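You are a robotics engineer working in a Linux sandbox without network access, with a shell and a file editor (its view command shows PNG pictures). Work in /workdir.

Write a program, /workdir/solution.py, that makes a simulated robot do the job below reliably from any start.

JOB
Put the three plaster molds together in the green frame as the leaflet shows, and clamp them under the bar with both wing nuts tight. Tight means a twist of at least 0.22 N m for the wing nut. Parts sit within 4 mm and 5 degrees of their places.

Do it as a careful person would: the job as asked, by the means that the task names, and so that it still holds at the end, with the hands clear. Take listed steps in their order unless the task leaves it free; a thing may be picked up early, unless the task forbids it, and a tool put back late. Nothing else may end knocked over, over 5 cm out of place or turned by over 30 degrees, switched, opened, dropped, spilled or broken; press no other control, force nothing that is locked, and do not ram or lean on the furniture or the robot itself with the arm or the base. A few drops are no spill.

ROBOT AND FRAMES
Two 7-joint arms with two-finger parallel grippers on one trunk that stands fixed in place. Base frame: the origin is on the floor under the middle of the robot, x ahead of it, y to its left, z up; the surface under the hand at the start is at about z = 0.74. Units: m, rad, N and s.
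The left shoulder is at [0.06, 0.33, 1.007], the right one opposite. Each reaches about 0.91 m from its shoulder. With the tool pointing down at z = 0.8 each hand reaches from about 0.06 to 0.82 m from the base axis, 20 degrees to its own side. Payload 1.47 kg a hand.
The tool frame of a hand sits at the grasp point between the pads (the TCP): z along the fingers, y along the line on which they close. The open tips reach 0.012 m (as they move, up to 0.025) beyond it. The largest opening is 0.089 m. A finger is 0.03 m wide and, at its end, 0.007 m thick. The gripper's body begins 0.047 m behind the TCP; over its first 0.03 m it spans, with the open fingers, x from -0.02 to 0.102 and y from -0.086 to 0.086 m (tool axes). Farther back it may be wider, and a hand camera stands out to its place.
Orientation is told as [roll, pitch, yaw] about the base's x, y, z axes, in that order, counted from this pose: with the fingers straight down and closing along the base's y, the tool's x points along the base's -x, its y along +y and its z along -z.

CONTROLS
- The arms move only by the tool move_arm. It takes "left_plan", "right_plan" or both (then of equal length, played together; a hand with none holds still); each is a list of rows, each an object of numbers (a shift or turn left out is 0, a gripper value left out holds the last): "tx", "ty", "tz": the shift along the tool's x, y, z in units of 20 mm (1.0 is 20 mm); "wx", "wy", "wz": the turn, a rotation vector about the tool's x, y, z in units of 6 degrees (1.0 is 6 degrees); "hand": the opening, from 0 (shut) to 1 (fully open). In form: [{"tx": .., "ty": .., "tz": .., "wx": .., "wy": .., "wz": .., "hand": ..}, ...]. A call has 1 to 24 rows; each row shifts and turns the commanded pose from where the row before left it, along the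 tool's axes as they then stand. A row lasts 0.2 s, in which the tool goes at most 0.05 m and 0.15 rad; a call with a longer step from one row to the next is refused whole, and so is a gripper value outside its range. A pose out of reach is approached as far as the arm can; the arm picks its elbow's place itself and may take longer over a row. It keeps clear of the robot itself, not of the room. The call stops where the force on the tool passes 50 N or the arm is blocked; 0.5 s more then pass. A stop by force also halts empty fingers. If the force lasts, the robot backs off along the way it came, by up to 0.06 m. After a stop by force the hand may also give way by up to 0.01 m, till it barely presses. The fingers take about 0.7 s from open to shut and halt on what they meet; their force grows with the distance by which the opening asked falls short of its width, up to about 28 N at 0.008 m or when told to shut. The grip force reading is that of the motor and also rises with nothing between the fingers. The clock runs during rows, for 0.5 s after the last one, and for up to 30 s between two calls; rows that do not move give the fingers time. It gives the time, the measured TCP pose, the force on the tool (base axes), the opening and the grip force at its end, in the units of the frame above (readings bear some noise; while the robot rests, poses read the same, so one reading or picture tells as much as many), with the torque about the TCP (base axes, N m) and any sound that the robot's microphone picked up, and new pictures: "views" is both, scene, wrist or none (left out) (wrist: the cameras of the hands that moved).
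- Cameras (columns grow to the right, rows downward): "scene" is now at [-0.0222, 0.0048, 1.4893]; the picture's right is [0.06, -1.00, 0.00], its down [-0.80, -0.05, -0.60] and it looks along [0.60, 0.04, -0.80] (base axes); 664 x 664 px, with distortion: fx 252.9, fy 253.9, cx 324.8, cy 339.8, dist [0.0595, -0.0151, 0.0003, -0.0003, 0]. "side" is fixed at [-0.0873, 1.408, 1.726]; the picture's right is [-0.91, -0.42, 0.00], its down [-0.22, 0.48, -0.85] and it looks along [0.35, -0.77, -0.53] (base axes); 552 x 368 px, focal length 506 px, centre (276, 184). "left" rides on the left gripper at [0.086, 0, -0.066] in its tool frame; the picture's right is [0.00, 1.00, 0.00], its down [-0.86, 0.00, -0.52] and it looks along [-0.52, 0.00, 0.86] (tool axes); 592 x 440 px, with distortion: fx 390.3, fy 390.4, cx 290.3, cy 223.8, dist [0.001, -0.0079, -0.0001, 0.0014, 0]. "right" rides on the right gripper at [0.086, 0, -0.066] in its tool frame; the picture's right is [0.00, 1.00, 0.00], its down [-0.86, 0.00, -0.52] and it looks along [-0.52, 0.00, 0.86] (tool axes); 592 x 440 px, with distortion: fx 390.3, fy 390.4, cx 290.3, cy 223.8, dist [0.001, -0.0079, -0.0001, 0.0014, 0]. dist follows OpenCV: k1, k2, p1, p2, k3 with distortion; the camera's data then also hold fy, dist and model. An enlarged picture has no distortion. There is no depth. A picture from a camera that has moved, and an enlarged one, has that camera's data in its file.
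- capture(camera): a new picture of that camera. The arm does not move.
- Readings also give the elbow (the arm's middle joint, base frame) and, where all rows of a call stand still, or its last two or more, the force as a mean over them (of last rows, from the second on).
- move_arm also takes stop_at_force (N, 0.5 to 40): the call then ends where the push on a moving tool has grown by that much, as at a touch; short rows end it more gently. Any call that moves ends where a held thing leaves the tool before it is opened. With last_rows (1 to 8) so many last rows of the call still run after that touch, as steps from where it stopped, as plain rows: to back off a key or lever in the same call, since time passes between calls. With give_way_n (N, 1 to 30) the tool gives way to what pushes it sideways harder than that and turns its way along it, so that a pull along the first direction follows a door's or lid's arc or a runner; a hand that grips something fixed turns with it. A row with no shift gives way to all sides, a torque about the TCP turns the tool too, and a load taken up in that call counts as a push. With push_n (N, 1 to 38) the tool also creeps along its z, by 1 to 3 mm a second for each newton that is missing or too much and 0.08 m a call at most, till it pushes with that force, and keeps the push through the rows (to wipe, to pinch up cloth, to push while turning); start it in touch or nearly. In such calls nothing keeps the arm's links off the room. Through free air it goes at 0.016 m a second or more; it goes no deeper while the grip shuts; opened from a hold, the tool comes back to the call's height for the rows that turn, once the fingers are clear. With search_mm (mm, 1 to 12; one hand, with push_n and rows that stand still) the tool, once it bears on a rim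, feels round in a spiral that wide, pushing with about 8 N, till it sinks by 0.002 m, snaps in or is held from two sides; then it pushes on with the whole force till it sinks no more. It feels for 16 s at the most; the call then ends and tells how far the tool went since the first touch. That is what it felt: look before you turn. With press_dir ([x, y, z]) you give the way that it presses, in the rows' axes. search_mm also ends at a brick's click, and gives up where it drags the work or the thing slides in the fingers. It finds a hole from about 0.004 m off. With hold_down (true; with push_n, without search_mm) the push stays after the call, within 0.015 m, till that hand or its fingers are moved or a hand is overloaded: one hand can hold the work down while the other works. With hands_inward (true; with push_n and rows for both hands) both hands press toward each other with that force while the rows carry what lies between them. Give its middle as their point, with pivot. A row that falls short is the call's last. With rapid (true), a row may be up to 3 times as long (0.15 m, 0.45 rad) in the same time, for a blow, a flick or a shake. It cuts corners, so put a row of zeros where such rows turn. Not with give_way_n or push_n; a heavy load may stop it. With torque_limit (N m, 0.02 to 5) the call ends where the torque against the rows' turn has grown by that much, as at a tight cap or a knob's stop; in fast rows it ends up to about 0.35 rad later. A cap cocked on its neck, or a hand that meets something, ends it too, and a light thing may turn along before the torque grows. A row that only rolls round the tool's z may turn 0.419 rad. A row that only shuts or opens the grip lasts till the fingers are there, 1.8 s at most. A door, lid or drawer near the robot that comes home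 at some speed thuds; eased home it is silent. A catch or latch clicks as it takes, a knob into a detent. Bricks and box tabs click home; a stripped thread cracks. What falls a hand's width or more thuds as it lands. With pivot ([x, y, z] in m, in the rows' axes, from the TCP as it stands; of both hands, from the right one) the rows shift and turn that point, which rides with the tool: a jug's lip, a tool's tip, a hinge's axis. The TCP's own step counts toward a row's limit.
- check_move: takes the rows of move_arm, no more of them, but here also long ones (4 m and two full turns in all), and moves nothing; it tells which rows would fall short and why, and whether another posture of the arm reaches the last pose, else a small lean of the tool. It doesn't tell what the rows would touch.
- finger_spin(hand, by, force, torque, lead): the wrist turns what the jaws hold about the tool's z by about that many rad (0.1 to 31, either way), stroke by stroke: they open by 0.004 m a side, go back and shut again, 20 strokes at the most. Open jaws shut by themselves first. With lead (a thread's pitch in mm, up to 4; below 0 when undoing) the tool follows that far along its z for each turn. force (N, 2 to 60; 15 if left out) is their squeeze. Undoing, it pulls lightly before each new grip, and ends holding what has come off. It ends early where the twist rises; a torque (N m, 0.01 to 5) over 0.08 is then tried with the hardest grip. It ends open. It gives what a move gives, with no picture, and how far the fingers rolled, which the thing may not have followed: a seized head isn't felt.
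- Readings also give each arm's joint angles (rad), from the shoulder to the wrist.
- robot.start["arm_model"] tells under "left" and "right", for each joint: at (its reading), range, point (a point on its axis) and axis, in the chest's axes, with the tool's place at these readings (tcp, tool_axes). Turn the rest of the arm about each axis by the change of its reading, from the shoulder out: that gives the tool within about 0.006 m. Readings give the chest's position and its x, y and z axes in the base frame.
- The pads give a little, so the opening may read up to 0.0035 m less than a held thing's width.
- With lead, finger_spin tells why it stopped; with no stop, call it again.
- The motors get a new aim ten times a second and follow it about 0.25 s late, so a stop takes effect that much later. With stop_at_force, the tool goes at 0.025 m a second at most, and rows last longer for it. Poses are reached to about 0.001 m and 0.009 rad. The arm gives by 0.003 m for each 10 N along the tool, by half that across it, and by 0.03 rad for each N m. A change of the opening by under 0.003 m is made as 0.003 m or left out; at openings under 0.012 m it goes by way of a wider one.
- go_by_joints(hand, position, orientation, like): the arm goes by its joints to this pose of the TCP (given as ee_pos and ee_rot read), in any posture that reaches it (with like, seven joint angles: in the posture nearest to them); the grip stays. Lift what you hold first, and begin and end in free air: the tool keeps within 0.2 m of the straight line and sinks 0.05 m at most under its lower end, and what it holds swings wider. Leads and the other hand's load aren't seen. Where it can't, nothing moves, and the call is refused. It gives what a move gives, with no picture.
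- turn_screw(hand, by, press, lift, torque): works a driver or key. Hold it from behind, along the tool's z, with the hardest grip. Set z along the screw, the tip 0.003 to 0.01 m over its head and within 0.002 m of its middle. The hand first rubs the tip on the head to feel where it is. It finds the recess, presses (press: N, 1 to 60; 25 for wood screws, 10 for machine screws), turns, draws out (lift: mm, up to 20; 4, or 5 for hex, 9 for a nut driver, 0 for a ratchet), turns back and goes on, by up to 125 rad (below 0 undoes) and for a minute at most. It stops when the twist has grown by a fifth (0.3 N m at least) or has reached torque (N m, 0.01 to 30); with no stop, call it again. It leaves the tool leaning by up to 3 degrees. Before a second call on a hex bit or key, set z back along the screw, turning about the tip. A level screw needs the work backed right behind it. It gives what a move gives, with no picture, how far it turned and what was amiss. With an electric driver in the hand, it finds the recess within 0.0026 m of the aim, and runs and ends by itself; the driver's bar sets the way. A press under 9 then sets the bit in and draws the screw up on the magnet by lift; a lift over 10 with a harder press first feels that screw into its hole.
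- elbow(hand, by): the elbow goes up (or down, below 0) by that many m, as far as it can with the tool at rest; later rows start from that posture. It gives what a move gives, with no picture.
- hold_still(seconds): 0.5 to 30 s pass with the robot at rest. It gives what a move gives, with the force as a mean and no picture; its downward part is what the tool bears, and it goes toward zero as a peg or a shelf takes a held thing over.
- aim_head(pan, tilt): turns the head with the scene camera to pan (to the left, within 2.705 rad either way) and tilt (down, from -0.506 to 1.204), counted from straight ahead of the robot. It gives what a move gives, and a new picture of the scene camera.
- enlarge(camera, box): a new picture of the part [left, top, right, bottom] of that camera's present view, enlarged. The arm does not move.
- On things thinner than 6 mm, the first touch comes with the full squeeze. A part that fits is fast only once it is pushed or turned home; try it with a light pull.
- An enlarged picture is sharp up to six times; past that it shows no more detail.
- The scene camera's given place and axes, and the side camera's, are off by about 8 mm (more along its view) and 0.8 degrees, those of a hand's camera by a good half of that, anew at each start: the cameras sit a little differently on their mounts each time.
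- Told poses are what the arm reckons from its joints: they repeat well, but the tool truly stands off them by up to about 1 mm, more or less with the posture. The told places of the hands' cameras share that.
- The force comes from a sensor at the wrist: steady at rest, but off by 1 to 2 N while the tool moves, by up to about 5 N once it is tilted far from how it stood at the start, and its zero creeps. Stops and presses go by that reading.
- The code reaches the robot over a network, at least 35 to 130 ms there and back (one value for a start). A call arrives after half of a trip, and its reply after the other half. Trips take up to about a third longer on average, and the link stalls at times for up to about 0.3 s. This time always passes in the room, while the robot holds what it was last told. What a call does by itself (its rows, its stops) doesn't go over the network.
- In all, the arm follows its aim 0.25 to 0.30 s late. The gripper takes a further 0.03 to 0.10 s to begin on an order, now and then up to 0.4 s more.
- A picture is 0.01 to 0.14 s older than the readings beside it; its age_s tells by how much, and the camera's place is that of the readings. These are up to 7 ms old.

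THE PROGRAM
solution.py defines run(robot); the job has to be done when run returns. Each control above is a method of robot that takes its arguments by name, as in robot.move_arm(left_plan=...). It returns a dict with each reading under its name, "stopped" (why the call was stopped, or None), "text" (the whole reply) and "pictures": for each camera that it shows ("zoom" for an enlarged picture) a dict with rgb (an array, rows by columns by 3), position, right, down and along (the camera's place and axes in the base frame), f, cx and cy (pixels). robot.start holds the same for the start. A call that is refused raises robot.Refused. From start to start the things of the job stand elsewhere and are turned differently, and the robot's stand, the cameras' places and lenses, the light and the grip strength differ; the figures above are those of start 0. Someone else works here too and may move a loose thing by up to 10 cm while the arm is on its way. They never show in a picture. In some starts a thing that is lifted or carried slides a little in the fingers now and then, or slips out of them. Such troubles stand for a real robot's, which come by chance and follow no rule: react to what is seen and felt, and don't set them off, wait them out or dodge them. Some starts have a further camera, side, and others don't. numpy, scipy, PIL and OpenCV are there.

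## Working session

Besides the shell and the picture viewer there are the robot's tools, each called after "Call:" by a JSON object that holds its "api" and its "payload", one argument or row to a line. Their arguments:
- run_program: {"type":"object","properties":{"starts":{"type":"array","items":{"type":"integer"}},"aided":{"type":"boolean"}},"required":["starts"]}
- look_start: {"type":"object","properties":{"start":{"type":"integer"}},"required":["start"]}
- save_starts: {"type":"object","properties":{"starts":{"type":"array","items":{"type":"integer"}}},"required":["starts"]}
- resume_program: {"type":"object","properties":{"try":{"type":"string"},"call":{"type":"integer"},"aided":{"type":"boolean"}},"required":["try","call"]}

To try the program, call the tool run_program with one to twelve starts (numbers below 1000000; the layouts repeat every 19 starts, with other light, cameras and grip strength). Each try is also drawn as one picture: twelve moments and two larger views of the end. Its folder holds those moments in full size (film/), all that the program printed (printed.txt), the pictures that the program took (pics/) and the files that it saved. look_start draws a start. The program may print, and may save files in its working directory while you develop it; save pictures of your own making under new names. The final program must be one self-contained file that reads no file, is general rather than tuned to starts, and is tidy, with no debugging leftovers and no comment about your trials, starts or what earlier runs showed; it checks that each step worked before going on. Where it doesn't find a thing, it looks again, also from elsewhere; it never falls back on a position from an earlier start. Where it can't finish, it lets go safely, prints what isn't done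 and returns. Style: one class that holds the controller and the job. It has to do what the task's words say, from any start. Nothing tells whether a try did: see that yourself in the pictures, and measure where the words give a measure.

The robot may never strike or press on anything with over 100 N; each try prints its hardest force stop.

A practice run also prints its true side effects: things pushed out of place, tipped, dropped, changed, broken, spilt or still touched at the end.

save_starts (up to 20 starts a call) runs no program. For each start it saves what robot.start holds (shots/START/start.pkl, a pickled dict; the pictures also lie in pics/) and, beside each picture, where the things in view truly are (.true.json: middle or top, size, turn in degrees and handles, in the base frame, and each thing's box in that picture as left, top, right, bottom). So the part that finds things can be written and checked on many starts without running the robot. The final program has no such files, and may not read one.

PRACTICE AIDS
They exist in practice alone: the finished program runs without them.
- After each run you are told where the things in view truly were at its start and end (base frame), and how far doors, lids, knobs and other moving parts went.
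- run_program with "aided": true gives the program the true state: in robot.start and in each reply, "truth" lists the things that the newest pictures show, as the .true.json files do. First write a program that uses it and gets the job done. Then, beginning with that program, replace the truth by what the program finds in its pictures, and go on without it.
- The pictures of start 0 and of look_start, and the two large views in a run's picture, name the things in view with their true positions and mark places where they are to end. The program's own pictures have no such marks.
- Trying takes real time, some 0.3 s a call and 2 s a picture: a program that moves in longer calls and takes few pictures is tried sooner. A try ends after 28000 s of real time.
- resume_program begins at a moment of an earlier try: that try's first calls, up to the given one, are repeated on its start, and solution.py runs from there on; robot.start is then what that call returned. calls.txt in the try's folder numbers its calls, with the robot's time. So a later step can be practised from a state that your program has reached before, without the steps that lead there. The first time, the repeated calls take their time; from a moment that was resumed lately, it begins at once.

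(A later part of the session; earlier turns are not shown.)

```bash
cd /workdir/dev; cat geo.py kin.py parts.py
```

```text
from functools import lru_cache
from itertools import product
from types import SimpleNamespace as Record

import cv2
import numpy as np
from numpy.lib.stride_tricks import sliding_window_view
from scipy.spatial import ConvexHull
from scipy.spatial.transform import Rotation

MM = 0.001
UP = np.array([0.0, 0.0, 1.0])


# ---------------------------------------------------------------- poses

def pose(rot=None, pos=(0.0, 0.0, 0.0)):
    """The 4 x 4 pose of a rotation matrix and a position."""
    out = np.eye(4)
    if rot is not None:
        out[:3, :3] = rot
    out[:3, 3] = pos
    return out


def turn(axis, degrees):
    return pose(Rotation.from_euler(axis, degrees, degrees=True).as_matrix())


def shift(x=0.0, y=0.0, z=0.0):
    return pose(None, (x, y, z))


def inverse(a):
    return pose(a[:3, :3].T, -a[:3, :3].T @ a[:3, 3])


def moved(a, points):
    return points @ a[:3, :3].T + a[:3, 3]


def from_twist(v):
    return pose(Rotation.from_rotvec(v[3:]).as_matrix(), v[:3])


def to_twist(a):
    return np.r_[a[:3, 3], Rotation.from_matrix(a[:3, :3]).as_rotvec()]


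def nudged(place, step):
    """A pose shifted, and turned about its own origin, by a step in the base's axes."""
    return pose(Rotation.from_rotvec(step[3:]).as_matrix() @ place[:3, :3], place[:3, 3] + step[:3])


def offset_of(place, guess):
    spin = Rotation.from_matrix(place[:3, :3] @ guess[:3, :3].T).as_rotvec()
    return np.r_[place[:3, 3] - guess[:3, 3], spin]


def apart(a, b):
    """Distance (m) and angle (degrees) between two poses."""
    v = to_twist(inverse(a) @ b)
    return np.linalg.norm(v[:3]), np.degrees(np.linalg.norm(v[3:]))


def heading(a, axis=0):
    """The yaw (degrees) of one of a pose's axes."""
    return np.degrees(np.arctan2(a[1, axis], a[0, axis]))


def unit(v):
    return v / (np.linalg.norm(v, axis=-1, keepdims=True) + 1e-12)


# ---------------------------------------------------------------- shapes (given in mm)

def rect(x0, x1, y0, y1, z):
    return np.array([[x0, y0, z], [x1, y0, z], [x1, y1, z], [x0, y1, z]], float)


def plate(wide, deep, z, x=0.0):
    return rect(x - wide / 2, x + wide / 2, -deep / 2, deep / 2, z)


def ring(radius, z, x=0.0, count=20):
    a = np.arange(count) * 2 * np.pi / count
    return np.c_[x + radius * np.cos(a), radius * np.sin(a), np.full(count, z)]


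def block(x0, x1, y0, y1, z0, z1):
    return np.r_[rect(x0, x1, y0, y1, z0), rect(x0, x1, y0, y1, z1)]


def closed(loop):
    return np.r_[loop, loop[:1]]


def cage(low, high):
    """The edges of the prism between two loops."""
    return [closed(low), closed(high)] + [np.array(pair) for pair in zip(low, high)]


def along_lines(lines, step):
    """Evenly spaced points on polylines, and the lines' directions there."""
    points, tangents = [np.zeros((0, 3))], [np.zeros((0, 3))]
    for line in lines:
        for a, b in zip(line[:-1], line[1:]):
            count = max(1, int(round(np.linalg.norm(b - a) / step)))
            points.append(a + np.outer((np.arange(count) + 0.5) / count, b - a))
            tangents.append(np.tile(unit(b - a), (count, 1)))
    return np.vstack(points), np.vstack(tangents)


def shape(solids, lines, cones=(), step=2.5):
    """A body: convex solids that hide things, sharp edges, and cones (x, r0, z0, r1, z1)."""
    solids = [s * MM for s in solids]
    faces = [np.unique(np.round(ConvexHull(s).equations, 6) + 0.0, axis=0) for s in solids]
    most = max(len(f) for f in faces)
    planes = np.stack([np.resize(f, (most, 4)) for f in faces], axis=1).astype(np.float32)
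    points, tangents = along_lines(lines, step)
    corners = np.vstack(solids)
    return Record(solids=solids, planes=planes, points=points * MM, tangents=tangents, step=step * MM,
                  cones=np.array(cones) * MM, corners=corners[ConvexHull(corners).vertices],
                  low=corners.min(0), high=corners.max(0), radius=np.linalg.norm(corners, axis=1).max())


def heights(body, points):
    """How far points lie over the body's planes, by plane, solid and point."""
    return body.planes[..., :3] @ points.T.astype(np.float32) + body.planes[..., 3:]


def clearance(body, points):
    """About how far points are from the body; below 0 within it."""
    return heights(body, points).max(0).min(0)


def hidden(body, points, eye, skin=0.3 * MM):
    """Which points the body hides from the eye (all in the body's frame)."""
    start = heights(body, points) + skin
    rise = heights(body, eye[None]) + skin - start
    entering = rise < 0
    cut = -start / (rise + 1e-12)
    enter, leave = (cut * entering).max(0).clip(0), np.where(entering, 1, cut).min(0).clip(None, 1)
    return (enter < leave).any(0)


def seen_edges(body, eye):
    """The edge points and their directions that an eye (in the body's frame) sees."""
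    lines = []
    for x, r0, z0, r1, z1 in body.cones:
        out = eye[:2] - (x, 0.0)
        reach = (r0 + (r1 - r0) * (eye[2] - z0) / (z1 - z0)) / (np.linalg.norm(out) + 1e-9)
        for side in (-1, 1) if abs(reach) < 1 else ():
            a = np.arctan2(out[1], out[0]) + side * np.arccos(reach)
            lines.append(np.array([[x + r * np.cos(a), r * np.sin(a), z] for r, z in ((r0, z0), (r1, z1))]))
    points, tangents = along_lines(lines, body.step)
    points, tangents = np.vstack([body.points, points]), np.vstack([body.tangents, tangents])
    keep = ~hidden(body, points, eye)
    return points[keep], tangents[keep]
from geo import *
# ---------------------------------------------------------------- arms

TOOL_DOWN = turn("y", 180)
SIDE = {"left": 1, "right": -1}


def arm_chain(model, chest):
    """An arm's joint screws and tool pose in the base frame."""
    axes = unit(np.array(model["axis"])) @ chest[:3, :3].T
    tool = pose(Rotation.from_matrix(np.array(model["tool_axes"]).T).as_matrix(), model["tcp"])
    return Record(at=np.array(model["at"]), limits=np.array(model["range"]), axes=axes,
                  cross=np.array([np.cross(np.eye(3), a) for a in axes]),
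                  points=moved(chest, np.array(model["point"])), tool=chest @ tool,
                  sense=np.sign(np.dot(model["axis"][6], tool[:3, 2])))


def forward(chain, joints):
    """Tool poses, joint points and Jacobians for a batch of joint angles."""
    angle = (joints - chain.at)[..., None, None]
    spins = np.eye(3) + np.sin(angle) * chain.cross + (1 - np.cos(angle)) * (chain.cross @ chain.cross)
    links = np.tile(np.eye(4), (len(joints), 7, 1, 1))
    links[..., :3, :3] = spins
    links[..., :3, 3] = chain.points - np.einsum("bjik,jk->bji", spins, chain.points)
    for j in range(1, 7):
        links[:, j] = links[:, j - 1] @ links[:, j]
    axes = np.einsum("bjik,jk->bji", links[..., :3, :3], chain.axes)
    points = np.einsum("bjik,jk->bji", links[..., :3, :3], chain.points) + links[..., :3, 3]
    tools = links[:, 6] @ chain.tool
    jacobians = np.concatenate([np.cross(axes, tools[:, None, :3, 3] - points), axes], axis=2)
    return tools, points, jacobians.transpose(0, 2, 1)


def follow(chain, joints, goals, rounds):
    """Damped least squares towards the goals, the elbow rising; gives joints and what is left."""
    for _ in range(rounds + 1):
        tools, points, jac = forward(chain, joints)
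        spin = Rotation.from_matrix(goals[:, :3, :3] @ tools[:, :3, :3].transpose(0, 2, 1)).as_rotvec()
        error = np.c_[goals[:, :3, 3] - tools[:, :3, 3], spin]
        rise = np.zeros_like(joints)
        rise[:, :3] = np.cross(jac[:, 3:, :3].transpose(0, 2, 1), points[:, 3:4] - points[:, :3])[..., 2]
        pull = error - np.einsum("bij,bj->bi", jac, rise)
        pull = np.linalg.solve(jac @ jac.transpose(0, 2, 1) + 1e-4 * np.eye(6), pull[..., None])
        step = rise + (jac.transpose(0, 2, 1) @ pull)[..., 0]
        joints = joints + step / np.maximum(1.0, np.abs(step).max(1, keepdims=True) / 0.4)
    return joints, np.linalg.norm(error * (1, 1, 1, 0.2, 0.2, 0.2), axis=1)


def postures(chain, goals):
    """Elbow-up joint angles for tool poses, and the room (rad) that each leaves to the arm's limits."""
    out = goals[:, :3, 3] - 0.25 * goals[:, :3, 2] - chain.points[0]
    joints = np.tile([0.0, 0.1, 0.0, 1.9, 0.0, 1.1, 0.0], (len(goals), 1))
    joints[:, 0] = np.arctan2(out[:, 1], out[:, 0]) * np.sign(chain.axes[0, 2])
    spin = forward(chain, joints)[0][:, :3, :3].transpose(0, 2, 1) @ goals[:, :3, :3]
    joints[:, 6] = chain.sense * np.arctan2(spin[:, 1, 0] - spin[:, 0, 1], spin[:, 0, 0] + spin[:, 1, 1])
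    joints, error = follow(chain, joints, goals, 14)
    joints = (joints + np.pi) % (2 * np.pi) - np.pi
    room = np.minimum(joints - chain.limits[:, 0], chain.limits[:, 1] - joints) - (0, 0, 0, 0.1, 0.5, 0, 0.25)
    room[:, [3, 5]] = np.minimum(room[:, [3, 5]], joints[:, [3, 5]] - (0.45, 0.15))
    return joints, np.where(error < 0.003, room.min(1), -1.0)


def glide(start, goal, step=0.045, swing=0.14):
    """Poses from start to goal: straight, tipping the shortest way while rolling about the tool."""
    za, zb = start[:3, 2], goal[:3, 2]
    tip = unit(np.cross(za, zb)) * np.arccos(np.clip(za @ zb, -1, 1))
    rest = (Rotation.from_rotvec(tip).as_matrix() @ start[:3, :3]).T @ goal[:3, :3]
    roll, way = np.arctan2(rest[1, 0], rest[0, 0]), goal[:3, 3] - start[:3, 3]
    count = int(max(np.linalg.norm(way) / step, np.hypot(np.linalg.norm(tip), roll) / swing)) + 1
    return [pose(Rotation.from_rotvec(s * tip).as_matrix() @ start[:3, :3], start[:3, 3] + s * way)
            @ turn("z", np.degrees(s * roll)) for s in np.arange(1, count + 1) / count]


def route(chain, joints, start, goal, step):
    """Poses from start to goal as the arm passes them when its joints turn evenly, the elbow up."""
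    first, (last, room) = follow(chain, joints[None], start[None], 8)[0], postures(chain, goal[None])

    def way(count):
        tools = forward(chain, np.linspace(first[0], last[0], count + 1))[0]
        errors = np.linspace(offset_of(start, tools[0]), offset_of(goal, tools[-1]), count + 1)
        return [nudged(tool, error) for tool, error in zip(tools, errors)]

    if room[0] < -0.5:
        return [start] + glide(start, goal, step)
    marks = way(8)
    longest = (np.array([apart(a, b) for a, b in zip(marks, marks[1:])]) / (step, 7.8)).max()
    return way(int(8 * longest) + 1)


def elbow_sag(chain, joints):
    """How much higher the elbow could be with the tool at rest."""
    tools, points, _ = forward(chain, joints[None])
    return forward(chain, follow(chain, joints[None], tools, 12)[0])[1][0, 3, 2] - points[0, 3, 2]


def rows_of(start, poses):
    """The rows of move_arm that lead from start through the poses."""
    scale = np.repeat([0.02, np.radians(6)], 3)
    steps = [to_twist(inverse(a) @ b) / scale for a, b in zip([start] + poses[:-1], poses)]
    return [dict(zip(("tx", "ty", "tz", "wx", "wy", "wz"), map(float, step))) for step in steps]
from geo import *
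# ---------------------------------------------------------------- the things

TABLE, BOARD = 0.740, 0.752
FLOORS = BOARD + np.array([-12, 0, 10, 27, 89, 113, 131]) * MM
POCKETS, STUDS = (-88, 0, 88), (-150, 150)


def frame_shape():
    low, high = plate(334.6, 110.4, 0.8), plate(334.8, 110.8, 10)
    solids, lines = [np.r_[low - (0, 0, 0.8), high]], cage(low, high)
    for x in POCKETS:
        for s in (-1, 1):
            solids.append(block(x + 27.5 * s, x + 30.5 * s, -46.5, 46.5, 0, 15))
            solids.append(block(x - 30.5, x + 30.5, 43.25 * s, 46.5 * s, 0, 15))
        lines += [closed(plate(*size, z, x)) for size in ((55, 86.5), (61, 93)) for z in (10, 15)]
    solids += [np.r_[ring(4, 0, x, 8), ring(4, 139, x, 8)] for x in STUDS]
    lines += [closed(ring(3, 139, x, 8)) for x in STUDS]
    return shape(solids, lines, [(x, 4, 20, 4, 137) for x in STUDS], 4)


def bar_shape():
    low, high = plate(336, 44, -9), plate(336, 44, 9)
    holes = [ring(13.5, 9, x) for x in POCKETS] + [ring(5, 9, x, 12) for x in STUDS]
    return shape([np.r_[low, high]], cage(low, high) + [closed(hole) for hole in holes], step=4)


def dished(height, side):
    """Solids and edges of a mold block with the tenons' recess in its top (1) or bottom (-1)."""
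    z = side * height / 2
    back, face = plate(52, 84, -z), plate(52, 84, z)
    rim, floor = plate(41, 73, z), plate(38, 70, z - 5 * side)
    walls = [np.vstack([loop[[i - 1, i]] for loop in (back, face, rim, floor)]) for i in range(4)]
    return walls + [np.r_[back, plate(52, 84, z - 5 * side)]], cage(back, face) + cage(rim, floor)


def foot_shape():
    return shape(*dished(22, 1))


def collar_shape():
    solids, lines = dished(24, -1)
    return shape(solids, lines + [closed(ring(13, 12)), closed(ring(8, -7))])


def half_shape():
    """A mold half: the cavity faces -y, its neck is up, the ridge is at +x."""
    cavity = [(10, -33), (14.5, -24), (16, -15), (15.6, -5), (7, 19.6), (8, 33)]
    outline = np.array([[-20, -21], [-26, -21], [-26, 21], [26, 21], [26, -21], [23.8, -21],
                        [21.5, -23.3], [20, -21]], float)
    ends = [np.c_[outline, np.full(len(outline), z)] for z in (-28, 28)]
    solids = [block(-26, 26, -5, 21, -28, 28)]
    lines = ends + [np.array([ends[0][i], ends[1][i]]) for i in (1, 2, 3, 4, 6)]
    for s, bore in ((-1, cavity[0][0]), (1, cavity[-1][0])):
        root, tip = rect(-20, 20, -21, 15, 28 * s), rect(-18.5, 18.5, -21, 13.5, 33 * s)
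        mouth = ring(bore, 33 * s, 0, 16)[:9] - (0, 21, 0)
        lines += [root[[1, 2, 3, 0]], np.r_[mouth[:1], tip[[1, 2, 3, 0]], mouth[::-1]]]
        lines += [np.array(pair) for pair in zip(root, tip)]
        lines.append(np.array([[s * r, -21, z] for r, z in cavity]))
        solids.append(block(16 * s, 26 * s, -21, 21, -28, 28))
        solids.append(np.r_[rect(-20, 20, bore - 21, 15, 27 * s), rect(-18.5, 18.5, bore - 21, 13.5, 33 * s)])
        solids += [np.r_[rect(e * bore, e * 20, -21, 15, 28 * s), rect(e * bore, e * 18.5, -21, 13.5, 33 * s)]
                   for e in (-1, 1)]
    return shape(solids, lines)


def nut_shape():
    """A wing nut; its origin is 12 mm over its base."""
    wing = [(8.7, -9.3), (14.9, -7.8), (23, 2.4), (21.8, 10.8), (14, 11.1), (7.3, 0.2)]
    solids = [np.r_[ring(9.5, -12, 0, 12), ring(8.1, 0.2, 0, 12)]]
    lines = [closed(ring(r, z, 0, 14)) for r, z in ((9.5, -12), (8.1, 0.2), (4.85, 0.2), (4.85, -12))]
    for s in (-1, 1):
        faces = [np.array([[s * x, y, z] for x, z in wing]) for y in (-1.65, 1.65)]
        solids.append(np.vstack(faces))
        lines += faces
    return shape(solids, lines, [(0, 9.5, -12, 8.1, 0.2)], 1.5)


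def board_shape():
    """The board, and the table's front edge before it."""
    low, high = plate(780, 330, -12), plate(780, 330, 0)
    return shape([np.r_[low, high]], cage(low, high) + [rect(-390, 390, -205, 0, -12)[:2]], step=8)


def leaflet_shape():
    """The leaflet leans back (+y) on its wedge."""
    face = np.array([[-213, 0, 0], [213, 0, 0], [213, 160, 256], [-213, 160, 256]], float)
    wedge = np.r_[rect(-205, 205, 2, 190, 0), [[-205, 95, 150], [205, 95, 150]]]
    return shape([np.r_[face, face + (0, 2, -1)], wedge], [closed(face)], step=8)


def kind_of(body, tint, count, rests=((0, 0),), usual=1, twin=True):
    """A kind of thing. Its rests are turns about its x and y, the usual ones first; a twin looks
    the same half a turn on."""
    return Record(body=body, tint=tint, count=count, rests=[turn("xy", rest) for rest in rests], usual=usual,
                  spins=[turn("z", a) for a in ((0, 180) if twin else (0,))])


ON_ANY_FACE = ((0, 0), (180, 0), (90, 0), (0, 90), (-90, 0), (0, -90))
KINDS = {"frame": kind_of(frame_shape(), "green", 1),
         "board": kind_of(board_shape(), None, 1),
         "leaflet": kind_of(leaflet_shape(), "pale", 1, twin=False),
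         "bar": kind_of(bar_shape(), "yellow", 1),
         "foot": kind_of(foot_shape(), "pale", 3, ON_ANY_FACE[:4]),
         "half": kind_of(half_shape(), "pale", 6, ON_ANY_FACE, twin=False),
         "collar": kind_of(collar_shape(), "pink", 3, ON_ANY_FACE[:4]),
         "nut": kind_of(nut_shape(), "pale", 2, ((0, 0), (119, 0), (97.5, 11.5), (97.5, -11.5), (180, 0)), 4)}


def thing(kind, place):
    """A thing of the scene, with the slot that it fills and the riders that sit fast on it."""
    return Record(kind=kind, body=KINDS[kind].body, pose=place, slot=None, riders=[])


def set_pose(item, place):
    for rider in item.riders:
        rider.pose = place @ inverse(item.pose) @ rider.pose
    item.pose = place


def but(items, *left_out):
    return [item for item in items if not any(item is other for other in left_out)]


def lowest(body, place):
    return moved(place, body.corners)[:, 2].min()


def set_on(body, rotation, x, y, z):
    """The pose of a body, so turned, that stands at (x, y) on a surface of height z."""
    return shift(x, y, z - lowest(body, rotation)) @ rotation


def slots(kind, xs, y, z, yaw=0):
    return kind, [shift(x * MM, y * MM, z * MM) @ turn("z", yaw) for x in xs]


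STEPS = {"feet": slots("foot", POCKETS, 0, 21),
         "far halves": slots("half", POCKETS, 21, 60),
         "near halves": slots("half", POCKETS, -21, 60, 180),
         "collars": slots("collar", POCKETS, 0, 101),
         "bar": slots("bar", (0,), 0, 122),
         "wing nuts": slots("nut", STUDS, 0, 150)}
```

```bash
cd /workdir/dev; sed -n 262,292p job.py; cat dbg.py; cat lg; cat /tmp/ed1.py; cat data.py; cat /tmp/b3.py; cat /tmp/k.py; ls ../runs | tail -8
```

```text
    def parts(self):
        return [item for item in self.scene if item.kind in GRASPS]

    def forget(self, item):
        LOG("  forget", show(item))  #DBG
        self.scene = but(self.scene, item)
        self.frame.riders = but(self.frame.riders, item)

    def misfit(self, item, slot):
        """How far a part is off a slot: sideways (m), in height (m) and in angle (degrees)."""
        offset = inverse(self.frame.pose @ slot) @ item.pose
        return np.hypot(*offset[:2, 3]), abs(offset[2, 3]), min(apart(offset, s)[1] for s in KINDS[item.kind].spins)

    def take_stock(self):
        """Notes which parts sit in their slots, and so ride with the frame. Nuts are noted when screwed on."""
        for item in self.parts():
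            if item.kind != "nut":
                item.slot = next((slot for kind, places in STEPS.values() for slot in places if kind == item.kind
                                  and (np.array(self.misfit(item, slot)) < (0.004, 0.003, 4.0)).all()), None)
        self.frame.riders = [item for item in self.parts() if item.slot is not None]

    def is_fast(self, item):
        """Whether a part can't have left its slot: it is screwed on, or has another one on it."""
        return item.slot is not None and (item.kind == "nut" or any(
            other.slot[2, 3] > item.slot[2, 3] and abs(other.slot[0, 3] - item.slot[0, 3]) < max(
                item.body.high[0], other.body.high[0]) for other in self.frame.riders))

    def open_slots(self):
        """The leaflet's steps that aren't done, each with its kind and its empty slots."""
        steps = [(name, kind, but(places, *[item.slot for item in self.frame.riders]))
                 for name, (kind, places) in STEPS.items()]
_log = open("log.txt", "w")
_n = [0]
def LOG(*a): print(*a, file=_log, flush=True)
def show(t, rated=True):
    r = getattr(t, "rating", None) if rated else None
    return "%s %s yaw %.1f tilt %.1f" % (t.kind, (t.pose[:3, 3] * 1000).round(1).tolist(), heading(t.pose), np.degrees(np.arccos(np.clip(t.pose[2, 2], -1, 1)))) + (" R%.2f/%.2f/%.2f" % (r.edges, r.colour, r.length) if r else "")
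def SAVE(view, scene):
    import pickle
    _n[0] += 1
    im = np.clip(view.image, 0, 255).astype(np.uint8).copy()
    for t in scene:
        for u in edges_in(view, t, scene)[1]:
            cv2.circle(im, (int(u[0] * 16), int(u[1] * 16)), 12, (255, 0, 0), -1, cv2.LINE_AA, 4)
    cv2.imwrite("g%03d.jpg" % _n[0], im[..., ::-1], [1, 88])
    pickle.dump((view.told, view.pose, view.fingers[0].pose, [(t.kind, t.pose) for t in scene]), open("g%03d.pkl" % _n[0], "wb"))
    LOG("  saved g%03d" % _n[0])
def STATE(m):
    LOG("END t", m.reply["t"])
    LOG("STATE", repr(({h: x.round(6).tolist() for h, x in m.mounts.items()}, [(t.kind, t.pose.round(6).tolist()) for t in m.scene])))
np.set_printoptions(suppress=True, linewidth=200)
#!/bin/bash
# short form of a run's log
grep -v "^  frame\|^STATE\|^  revise\|^  regrip\|^  twist" $1/log.txt | awk '/glance/{l=$0; next} /saved/{print "  " $2, substr(l,10,140); next} {print substr($0,1,170)}'
import re
def sub(f, a, b, n=1):
    t=open(f).read(); assert t.count(a)>=1, (f,a); assert n!=1 or t.count(a)==1, (f,a,t.count(a)); open(f,'w').write(t.replace(a,b))
def cut(f, a, b, new):
    """replace from the start of a up to (not including) b"""
    t=open(f).read(); i=t.index(a); j=t.index(b,i+1) if b else len(t); open(f,'w').write(t[:i]+new+t[j:])
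import sys,json,glob,pickle,time
sys.path.insert(0,'/workdir/dev')
from vis import *
from kin import *
from PIL import Image
cv2.setNumThreads(1)
np.set_printoptions(suppress=True,precision=2,linewidth=160)
CAM=pose(Rotation.from_matrix(np.array([[0,1,0],[-0.8561,0,-0.5167],[-0.5167,0,0.8561]]).T).as_matrix(),(0.086,0,-0.066))
def load(f,width=0.0888):
    j=json.load(open(f[:-4]+'.json')); j['rgb']=np.array(Image.open(f).convert('RGB'))
    hand='left' if 'left' in f else 'right' if 'right' in f else None
    told=pose(Rotation.from_matrix(np.c_[j['right'],j['down'],j['along']]).as_matrix(),j['position'])
    v=make_view(j,hand,told@inverse(CAM),width); v.name=f; return v
RUNS={int(d.split('start')[1]):d for d in glob.glob('/workdir/runs/01[012]_start*')}
def survey(s): return [load(f) for f in sorted(glob.glob(RUNS[s]+'/pics/*.png')) if '/000_' not in f and 'scene' not in f]
KIND={'mold frame':'frame','clamp bar':'bar','mold foot':'foot','mold half':'half','mold collar':'collar','wing nut':'nut'}
def truth(s):
    th={}
    for c in ['scene','left','right','side']:
        try: d=json.load(open(f'/workdir/shots/{s%19}/pics/000_{c}.true.json'))
        except: continue
        for t in d['things']: th[(t['name'],tuple(t['centre']))]=t
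    out=[(KIND[t['name']],np.array(t['centre']),t['yaw'],t['tilt']) for t in th.values() if t['name'] in KIND]
    bar=[o for o in out if o[0]=='bar'][0]
    return [o for o in out if o[0]!='frame']+[('frame',bar[1]+(0.12,0,-0.009),-90,0)]
def overlay(v,things,sc=1,col=(255,0,0)):
    im=cv2.resize(np.clip(v.image,0,255).astype(np.uint8),None,fx=sc,fy=sc,interpolation=cv2.INTER_CUBIC)
    for t in things:
        for u in (edges_in(v,t,things)[1]+0.5)*sc-0.5:
            cv2.circle(im,(int(u[0]*16),int(u[1]*16)),10,col,-1,cv2.LINE_AA,4)
    return im
def tile(ims,out,cols=4,maxw=1900):
    h=max(i.shape[0] for i in ims); w=max(i.shape[1] for i in ims)
    ims=[np.pad(i,((0,h-i.shape[0]),(0,w-i.shape[1]),(0,0))) for i in ims]
    while len(ims)%cols: ims.append(ims[0]*0)
    M=Image.fromarray(np.vstack([np.hstack(ims[i:i+cols]) for i in range(0,len(ims),cols)]))
    if M.width>maxw: M=M.resize((maxw,int(M.height*maxw/M.width)),Image.LANCZOS)
    M.save(out)
def crop(v,things,p,r=0.05,size=300,dots=True):
    u=project(v,np.array(p))[0]; d=np.linalg.norm(v.pose[:3,3]-p); rp=v.f*r/d; sc=size/2/rp
    A=np.array([[sc,0,size/2-sc*u[0]],[0,sc,size/2-sc*u[1]]]); im=cv2.warpAffine(np.clip(v.image,0,255).astype(np.uint8),A,(size,size),flags=cv2.INTER_CUBIC)
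    for t in things if dots else ():
        for q in edges_in(v,t,things)[1]@A[:,:2].T+A[:,2]:
            cv2.circle(im,(int(q[0]*16),int(q[1]*16)),12,(255,0,0),-1,cv2.LINE_AA,4)
    return im
def show(t): return f"{t.kind:6} {t.pose[:3,3]*1000} yaw {np.degrees(np.arctan2(t.pose[1,0],t.pose[0,0])):.1f} up {t.pose[2,:3]} tilt {np.degrees(np.arccos(np.clip(t.pose[2,2],-1,1))):.1f}"
import builtins
builtins.LOG=lambda *a: None
builtins.SAVE=lambda *a: None
builtins.show=show
import re
def glances(run):
    """(name, view, scene, subject, log line) for the saved glances of a run."""
    pics=[(f[:-5]+'.png',json.load(open(f))) for f in glob.glob(run+'/pics/*.json') if re.search(r'_(left|right)\.json',f)]
    pics.sort(key=lambda p:int(p[0].split('/')[-1].split('_')[0]))
    L=open(run+'/log.txt').read().split('\n'); out={}; k=0
    for i,l in enumerate(L):
        if l.startswith('  saved'):
            n=l.split()[1]; told,vp,fp,th=pickle.load(open(f'{run}/{n}.pkl','rb'))
            while np.linalg.norm(np.array(pics[k][1]['position'])-told[:3,3])>1e-4: k+=1
            line=[x for x in L[max(0,i-4):i] if x.startswith('  glance')][-1]; p=np.array(eval(re.search(r'\[.*?\]',line).group()))/1000
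            out[n]=Record(file=pics[k][0],vp=vp,fp=fp,th=th,subject=int(np.argmin([np.linalg.norm(q[:3,3]-p) for _,q in th])),line=line); k+=1
    return out
def open_glance(g,width=0.06):
    v=load(g.file,width); v.pose=g.vp; v.fingers[0].pose=g.fp
    sc=[thing(k,p) for k,p in g.th]
    return v,sc,sc[g.subject]
from data import *
run=sys.argv[1]; G=glances(run); ims=[]
r=float(sys.argv[2])
for n in sys.argv[3:]:
    v,sc,it=open_glance(G['g%03d'%int(n)])
    ims.append(np.vstack([crop(v,sc,it.pose[:3,3],r,310,False),crop(v,sc,it.pose[:3,3],r,310)]))
tile(ims,'/tmp/m2.png',6)
from data import *
from plan import *
st=pickle.load(open('/workdir/shots/2/start.pkl','rb'))
chest = pose(np.array(st["chest axes"]).T, st["chest position"])
chains={h:arm_chain(st['arm_model'][h],chest) for h in SIDE}
L=[l for l in open('/workdir/runs/015_start2/log.txt') if l.startswith('STATE')][0]
mounts,sc=eval(L[6:]); scene=[thing(k,np.array(p)) for k,p in sc]
if __name__=='__main__':
  site=make_site([t for t in scene if t.kind!='nut'])
  ch=chains['left']
  for spot in ((0.42,0.33),(0.30,0.3),(0.5,0.36)):
    for lean in (60,45,-30):
      print('spot',spot,'lean',lean)
      for yaw in range(0,360,30):
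        tool=shift(*spot,0.768)@turn('z',yaw)@turn('y',-lean)@turn('z',180)@TOOL_DOWN@shift(z=-0.022)
        j,room=postures(ch,tool[None])
        pts=forward(ch,j)[1][0]
        print('  yaw',yaw,'z',tool[:3,2].round(1),np.degrees(j[0]).round(),'room %.2f'%room[0],'crowd',crowding(site,tool[None],0.046).round(1),'strain',straining(site,ch,tool[None]).round(1),'wrist',pts[4].round(2))
012_start36
012_start37
013_start1
014_start1
015_start2
015_start3
016_start2
016_start3
```

```bash
cd /workdir/runs/016_start2; grep -n "DRAW" log.txt | head -3; n=$(grep -n "DRAW" log.txt | head -1 | cut -d: -f1); tail -n +$n log.txt | cut -c1-170 | grep -v "frame\|depths\|glance" | head -150
```

```text
564:DRAW nut [460.6, 200.6, 895.8] yaw 72.4 tilt 0.1 left 0.1 t 1492.0
582:DRAW nut [461.3, -99.6, 895.3] yaw -136.8 tilt 1.7 left 0.12 t 1556.4
611:DRAW nut [460.1, 200.4, 896.1] yaw 128.3 tilt 0.2 left 0.2 t 1649.4
DRAW nut [460.6, 200.6, 895.8] yaw 72.4 tilt 0.1 left 0.1 t 1492.0
  saved g089
  width 0.004 0.0033 [-0.3  0.1 -0.7]
  twist 0.1 88.3 wanting 0.12 now 0.05 0.004 [ 2.  -3.6  0.2] 152
  twist 0.1 176.4 wanting 0.05 now 0.04 0.004 [ 1.9 -3.8  0. ] 65
  regrip 0.004 [ 1.9 -0.4  0.5] [ 0.05  0.27 -0.02] [0.4607 0.2012 0.9232]
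  twist 0.1 264.3 wanting 0.11 now 0.04 0.004 [ 4.3 -2.4  0. ] 156
  twist 0.1 352.6 wanting 0.06 now 0.05 0.004 [ 1.9 -3.3 -0.2] 69
  regrip 0.004 [ 1.5 -0.5  0.1] [0.08 0.28 0.01] [0.4604 0.2008 0.9228]
  twist 0.1 441.0 wanting 0.08 now 0.05 0.004 [ 2.  -3.1  0.1] 160
  twist 0.1 529.0 wanting 0.05 now 0.05 0.004 [ 2.  -2.8  0.1] 72
  regrip 0.004 [ 1.1 -0.2 -0.1] [0.03 0.29 0.01] [0.4604 0.2006 0.9231]
  twist 0.1 616.8 wanting 0.08 now 0.04 0.004 [ 2.  -0.3 -0.1] 164
  stop stopped in row 4 (left hand): the torque grew by the amount asked [ 1.9 -0.6 -0.2] [ 0.    0.29 -0.04]
  twist 0.1 635.7 wanting 0.06 now -0.03 0.004 [ 1.9 -0.6 -0.2] 145
DRAW nut [461.3, -99.6, 895.3] yaw -136.8 tilt 1.7 left 0.12 t 1556.4
  saved g090
  width 0.004 0.0033 [ 0.1 -0.5  0.2]
  twist 0.12 33.2 wanting 0.12 now 0.01 0.004 [ 1.6 -0.3  0.2] 219
  twist 0.12 66.2 wanting 0.11 now 0.03 0.004 [ 2.2 -2.9 -3.1] 188
  twist 0.12 99.3 wanting 0.09 now 0.03 0.004 [-0.2 -2.4 -2.7] 157
  twist 0.12 132.3 wanting 0.09 now 0.04 0.004 [ 0.3 -3.1 -3. ] 126
  twist 0.12 165.3 wanting 0.08 now 0.03 0.004 [-1.3 -2.5 -2.5] 96
  twist 0.12 198.4 wanting 0.09 now 0.01 0.004 [-2.2 -2.6 -2.6] 65
  twist 0.12 231.3 wanting 0.11 now 0.03 0.004 [-3.5  0.5 -2.2] 35
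  regrip 0.004 [ 2.3 -2.4  0.8] [-0.03  0.26  0.02] [ 0.4613 -0.1001  0.9224]
  twist 0.12 264.5 wanting 0.11 now 0.05 0.004 [ 3.1 -3.9  0.1] 171
  twist 0.12 297.5 wanting 0.07 now 0.03 0.004 [ 1.8 -4.6  0. ] 140
  twist 0.12 330.6 wanting 0.09 now 0.02 0.004 [-0.3 -4.5  0.3] 109
  twist 0.12 363.4 wanting 0.1 now 0.03 0.004 [-0.8 -1.5  1. ] 79
  twist 0.12 396.6 wanting 0.09 now 0.03 0.004 [-2.1 -1.4  1.2] 48
  twist 0.12 429.7 wanting 0.09 now 0.02 0.004 [-3.7  1.7  1.3] 18
  regrip 0.004 [ 2.6 -2.2 -0.1] [-0.05  0.32  0.  ] [ 0.4608 -0.1001  0.9221]
  twist 0.12 462.7 wanting 0.13 now 0.03 0.004 [ 0.3 -1.9 -0.2] 154
  twist 0.12 495.8 wanting 0.09 now 0.03 0.004 [ 0.  -1.5  0.6] 122
  twist 0.12 528.7 wanting 0.09 now 0.01 0.004 [ 0.6 -4.  -0.1] 92
  twist 0.12 561.8 wanting 0.11 now 0.05 0.004 [-1.9 -1.6 -0.1] 61
  twist 0.12 594.6 wanting 0.07 now 0.1 0.004 [-2.8 -0.9 -0.2] 32
  regrip 0.004 [ 2.   0.1 -0.2] [0.01 0.31 0.03] [ 0.4609 -0.0998  0.9222]
  stop stopped in row 5 (left hand): the torque grew by the amount asked [ 1.9 -0.2  0.2] [ 0.05  0.29 -0.08]
  twist 0.12 605.9 wanting 0.1 now -0.09 0.004 [ 1.9 -0.2  0.2] 188
DRAW nut [460.1, 200.4, 896.1] yaw 128.3 tilt 0.2 left 0.2 t 1649.4
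  saved g091
  width 0.004 0.0033 [ 0.3 -0.5 -0.4]
  twist 0.2 33.2 wanting 0.18 now 0.08 0.004 [ 2.3 -0.2  0. ] 81
  stop stopped in row 12 (left hand): the torque grew by the amount asked [ 2.1  0.3 -0.2] [-0.07  0.31 -0.06]
  twist 0.2 60.6 wanting 0.12 now -0.07 0.004 [ 2.1  0.3 -0.2] 54
DRAW nut [462.3, -99.6, 895.2] yaw 158.3 tilt 1.7 left 0.32 t 1673.7
  saved g092
  width 0.004 0.0033 [ 0.5  0.6 -0.5]
  stop stopped in row 8 (left hand): the torque grew by the amount asked [ 1.8 -0.5  0.5] [ 0.16  0.47 -0.18]
  twist 0.32 16.4 wanting 0.39 now -0.18 0.004 [ 1.8 -0.5  0.5] 169
DRAW nut [460.7, 201.0, 896.3] yaw 68.1 tilt 0.1 left 0.32 t 1693.7
  saved g093
  width 0.004 0.0033 [-0.9 -0.3  0.1]
  stop stopped in row 7 (left hand): the torque grew by the amount asked [ 1.9 -0.5  0.4] [ 0.    0.37 -0.01]
  twist 0.32 16.1 wanting 0.29 now -0.02 0.004 [ 1.9 -0.5  0.4] 219
DRAW nut [462.0, -100.4, 895.6] yaw 141.8 tilt 1.7 left 0.32 t 1714.5
  saved g094
  width 0.004 0.0033 [ 1.1  0.1 -0.2]
  stop stopped in row 3 (left hand): the torque grew by the amount asked [ 2.5 -1.7  0.3] [ 0.08  0.33 -0.28]
  twist 0.32 1.6 wanting 0.4 now -0.28 0.004 [ 2.5 -1.7  0.3] 166
  off 2.9 0.34
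END t 1740.4
STATE ({'left': [[0.999994, -0.003239, 0.000998, 0.002466], [0.00324, 0.999994, -0.000901, -0.001186], [-0.000995, 0.000904, 0.999999, -0.002773], [0.0, 0.0, 0.0, 1.0]], 
```

```bash
cd /workdir/runs/016_start2; wc -l calls.txt; tail -75 calls.txt | cut -c1-220; cat printed.txt | tail -5; ls | head -30
```

```text
770 calls.txt
696 1557.2 s move_arm
697 1561.5 s move_arm
698 1561.6 s capture
699 1565.4 s move_arm
700 1568.7 s move_arm
701 1570.0 s move_arm
702 1573.8 s move_arm
703 1576.9 s move_arm
704 1579.9 s move_arm
705 1583.0 s move_arm
706 1586.0 s move_arm
707 1589.1 s move_arm
708 1592.2 s move_arm
709 1595.0 s move_arm
710 1597.3 s move_arm
711 1598.5 s move_arm
712 1601.6 s move_arm
713 1604.7 s move_arm
714 1607.7 s move_arm
715 1610.8 s move_arm
716 1613.8 s move_arm
717 1616.9 s move_arm
718 1618.5 s move_arm
719 1620.8 s move_arm
720 1622.0 s move_arm
721 1625.1 s move_arm
722 1628.1 s move_arm
723 1631.2 s move_arm
724 1634.2 s move_arm
725 1638.1 s move_arm
726 1640.2 s move_arm
727 1642.4 s move_arm
728 1643.9 s move_arm
729 1646.4 s move_arm
730 1647.5 s move_arm
731 1649.4 s move_arm
732 1650.2 s move_arm
733 1654.3 s move_arm
734 1654.4 s capture
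735 1658.2 s move_arm
736 1661.5 s move_arm
737 1662.8 s move_arm
738 1665.8 s move_arm
739 1670.7 s move_arm
740 1671.8 s move_arm
741 1673.7 s move_arm
742 1675.1 s move_arm
743 1679.2 s move_arm
744 1679.3 s capture
745 1683.4 s move_arm
746 1686.7 s move_arm
747 1687.8 s move_arm
748 1690.7 s move_arm
749 1691.8 s move_arm
750 1693.7 s move_arm
751 1695.0 s move_arm
752 1699.6 s move_arm
753 1699.7 s capture
754 1703.5 s move_arm
755 1706.8 s move_arm
756 1707.8 s move_arm
757 1711.5 s move_arm
758 1712.7 s move_arm
759 1714.5 s move_arm
760 1715.4 s move_arm
761 1719.5 s move_arm
762 1719.6 s capture
763 1723.6 s move_arm
764 1727.0 s move_arm
765 1728.2 s move_arm
766 1729.2 s move_arm
767 1730.3 s move_arm
768 1732.2 s move_arm
769 1737.8 s move_arm
770 1740.4 s move_arm
The molds are together and clamped.
calls.txt
film
film.png
g001.jpg
g001.pkl
g002.jpg
g002.pkl
g003.jpg
g003.pkl
g004.jpg
g004.pkl
g005.jpg
g005.pkl
g006.jpg
g006.pkl
g007.jpg
g007.pkl
g008.jpg
g008.pkl
g009.jpg
g009.pkl
g010.jpg
g010.pkl
g011.jpg
g011.pkl
g012.jpg
g012.pkl
g013.jpg
g013.pkl
g014.jpg
```

```bash
cd /workdir; cat > solution.py <<'EOF'
import numpy as np
def run(robot):
    r = robot.start
    def line(tag, r):
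        print(tag, "yaw %.2f" % np.degrees(r["left_ee_rot"][2]), "z %.4f" % r["left_ee_pos"][2], "T", np.round(r["left_ft_torque"], 3), "F", np.round(r["left_contact_force"], 1), r["left_gripper_width"], r["left_grasp_force"], "j7 %.1f" % np.degrees(r["left_joint angles"][6]), r["stopped"])
    line("start", r)
    print(r["text"])
    for k in range(16):
        r = robot.move_arm(left_plan=[{"wz": 0.4}, {"wz": 0.4}, {}, {}])
        line("step%d" % k, r)
        if k % 4 == 3:
            line("  hold", robot.hold_still(seconds=1.0))
        if abs(r["left_ft_torque"][2]) > 0.33:
            break
    print(r["text"])
    r = robot.move_arm(left_plan=[{"wz": 0.3}] * 10, torque_limit=0.05)
    line("limit", r); print(r["text"])
    line("  hold", robot.hold_still(seconds=1.0))
    for k in range(4):
        r = robot.move_arm(left_plan=[{"wz": 0.2}, {}, {}])
        line("on%d" % k, r)
    for k in range(14):
        r = robot.move_arm(left_plan=[{"wz": -0.3}, {}, {}])
        line("back%d" % k, r)
    for k in range(14):
        r = robot.move_arm(left_plan=[{"wz": 0.3}, {}, {}])
        line("fwd%d" % k, r)
    r = robot.move_arm(left_plan=[{"hand": 0.3}])
    line("open", r)
    r = robot.move_arm(left_plan=[{"tz": -1}] * 3)
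    line("up", r)
EOF
```

```text
(no output)
```

Call:
{"api": "resume_program", "payload": {
  "try": "016_start2",
  "call": 737
}}

```text
start 2: the program ran to its end; ended at 1737 s after 56 calls; force stops 1, the hardest at 63 N; side effects: none; picture: runs/017_start2/film.png
truly, at the start (base frame, m): mold foot middle [0.59, 0.357, 0.757], turned 177.0 degrees; mold half middle [0.476, 0.284, 0.785], turned 14.0 degrees; mold half middle [0.497, -0.18, 0.785], turned -175.0 degrees; mold collar middle [0.506, -0.36, 0.761], turned 160.0 degrees; mold foot middle [0.4, 0.385, 0.763], turned -90.0 degrees; mold half middle [0.39, 0.286, 0.785], turned 109.0 degrees; mold half middle [0.413, -0.19, 0.785], turned 102.0 degrees; mold collar middle [0.391, -0.367, 0.752], turned 90.0 degrees; mold foot middle [0.283, 0.354, 0.763], turned -111.0 degrees; mold half middle [0.264, 0.242, 0.785], turned -68.0 degrees; mold half middle [0.301, -0.19, 0.785], turned 90.0 degrees; mold collar middle [0.348, -0.282, 0.764], turned -115.0 degrees; clamp bar middle [0.34, 0.05, 0.761], turned -90.0 degrees; wing nut middle [0.236, -0.101, 0.757], turned -44.0 degrees; wing nut middle [0.277, 0.003, 0.759], turned 47.0 degrees; mold frame middle [0.46, 0.05, 0.821], turned -90.0 degrees
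truly, at the end (base frame, m): mold foot middle [0.461, 0.138, 0.773], turned 90.0 degrees; mold half middle [0.481, 0.137, 0.812], turned -90.0 degrees; mold half middle [0.482, 0.05, 0.812], turned -90.0 degrees; mold collar middle [0.462, -0.038, 0.852], turned -90.0 degrees; mold foot middle [0.461, 0.051, 0.773], turned -90.0 degrees; mold half middle [0.442, 0.137, 0.812], turned 90.0 degrees; mold half middle [0.482, -0.038, 0.812], turned -90.0 degrees; mold collar middle [0.462, 0.137, 0.852], turned -90.0 degrees; mold foot middle [0.461, -0.038, 0.773], turned 90.0 degrees; mold half middle [0.442, -0.038, 0.812], turned 90.0 degrees; mold half middle [0.442, 0.05, 0.812], turned 90.0 degrees; mold collar middle [0.462, 0.051, 0.852], turned 90.0 degrees; clamp bar middle [0.461, 0.051, 0.873], turned -90.0 degrees; wing nut middle [0.461, -0.1, 0.894], turned -22.0 degrees; wing nut middle [0.46, 0.2, 0.894], turned -132.0 degrees; mold frame middle [0.461, 0.05, 0.821], turned -90.0 degrees
0.9233 T [ 0.1   0.26 -0.15] F [2.2 0.  0.1] 0.004 23.8 j7 -111.9 None
back3 yaw 54.03 z 0.9233 T [ 0.03  0.28 -0.18] F [2.1 0.  0.2] 0.004 23.4 j7 -110.3 None
back4 yaw 55.81 z 0.9233 T [ 0.1   0.34 -0.18] F [ 2.5 -0.3  0. ] 0.004 22.8 j7 -108.5 None
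back5 yaw 57.58 z 0.9233 T [ 0.18  0.22 -0.17] F [ 1.8 -0.5  0. ] 0.004 22.8 j7 -106.7 None
back6 yaw 59.47 z 0.9233 T [ 0.03  0.25 -0.17] F [ 1.7 -0.3  0. ] 0.004 23.4 j7 -104.8 None
back7 yaw 61.59 z 0.9233 T [-0.03  0.29 -0.09] F [ 1.9 -0.1 -0.2] 0.004 23.2 j7 -102.8 None
back8 yaw 63.08 z 0.9233 T [ 0.02  0.27 -0.11] F [ 2.   0.2 -0.2] 0.004 23.4 j7 -101.3 None
back9 yaw 64.92 z 0.9233 T [-0.01  0.25 -0.13] F [ 1.6 -0.4 -0.1] 0.004 22.7 j7 -99.5 None
back10 yaw 66.81 z 0.9233 T [ 0.09  0.26 -0.08] F [ 2.   0.  -0.2] 0.004 23.2 j7 -97.6 None
back11 yaw 68.41 z 0.9233 T [ 0.05  0.27 -0.08] F [ 2.1  0.3 -0.2] 0.004 23.4 j7 -96.0 None
back12 yaw 70.30 z 0.9233 T [ 0.09  0.26 -0.11] F [ 1.9 -0.3  0.1] 0.004 22.8 j7 -94.1 None
back13 yaw 72.02 z 0.9233 T [-0.05  0.25 -0.06] F [ 1.8  0.3 -0.1] 0.004 23.1 j7 -92.4 None
fwd0 yaw 70.70 z 0.9233 T [0.04 0.3  0.1 ] F [ 2.1 -0.1 -0.2] 0.004 23.1 j7 -93.7 None
fwd1 yaw 69.10 z 0.9233 T [-0.02  0.32  0.11] F [ 2.2 -0.3 -0.1] 0.004 22.9 j7 -95.3 None
fwd2 yaw 67.32 z 0.9233 T [0.11 0.26 0.1 ] F [ 2.  -0.4 -0.2] 0.004 22.5 j7 -97.2 None
fwd3 yaw 65.43 z 0.9233 T [-0.05  0.3   0.16] F [ 2.  -0.1  0. ] 0.004 23.1 j7 -99.0 None
fwd4 yaw 63.71 z 0.9233 T [-0.03  0.32  0.19] F [ 2.1 -0.4 -0.2] 0.004 23.2 j7 -100.7 None
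fwd5 yaw 61.88 z 0.9233 T [0.16 0.18 0.1 ] F [ 1.7 -0.4  0. ] 0.004 23.1 j7 -102.5 None
fwd6 yaw 59.82 z 0.9233 T [0.2  0.19 0.13] F [ 1.7 -0.6  0. ] 0.004 22.4 j7 -104.5 None
fwd7 yaw 58.38 z 0.9233 T [0.18 0.22 0.16] F [ 2.  -0.5  0. ] 0.004 23.0 j7 -105.9 None
fwd8 yaw 56.61 z 0.9233 T [0.12 0.26 0.19] F [ 2.2 -0.3 -0.2] 0.004 22.7 j7 -107.7 None
fwd9 yaw 54.77 z 0.9233 T [-0.02  0.26  0.17] F [ 1.6 -0.6  0.2] 0.004 23.4 j7 -109.5 None
fwd10 yaw 53.11 z 0.9233 T [0.06 0.27 0.15] F [ 1.9 -0.6 -0.1] 0.004 23.1 j7 -111.2 None
fwd11 yaw 51.11 z 0.9233 T [-0.04  0.33  0.29] F [ 2.4  0.2 -0.1] 0.004 23.4 j7 -113.1 None
fwd12 yaw 49.39 z 0.9233 T [0.09 0.23 0.15] F [ 1.8 -0.5  0.2] 0.004 23.3 j7 -114.8 None
fwd13 yaw 47.78 z 0.9233 T [0.11 0.22 0.23] F [ 2.6 -0.1  0.1] 0.004 23.2 j7 -116.5 None
open yaw 47.27 z 0.9232 T [0.03 0.28 0.  ] F [ 1.9  0.  -0.2] 0.0269 0.1 j7 -117.0 None
up yaw 47.27 z 0.9835 T [0.08 0.26 0.  ] F [ 1.8 -0.5  0. ] 0.0269 0.1 j7 -117.8 None
```

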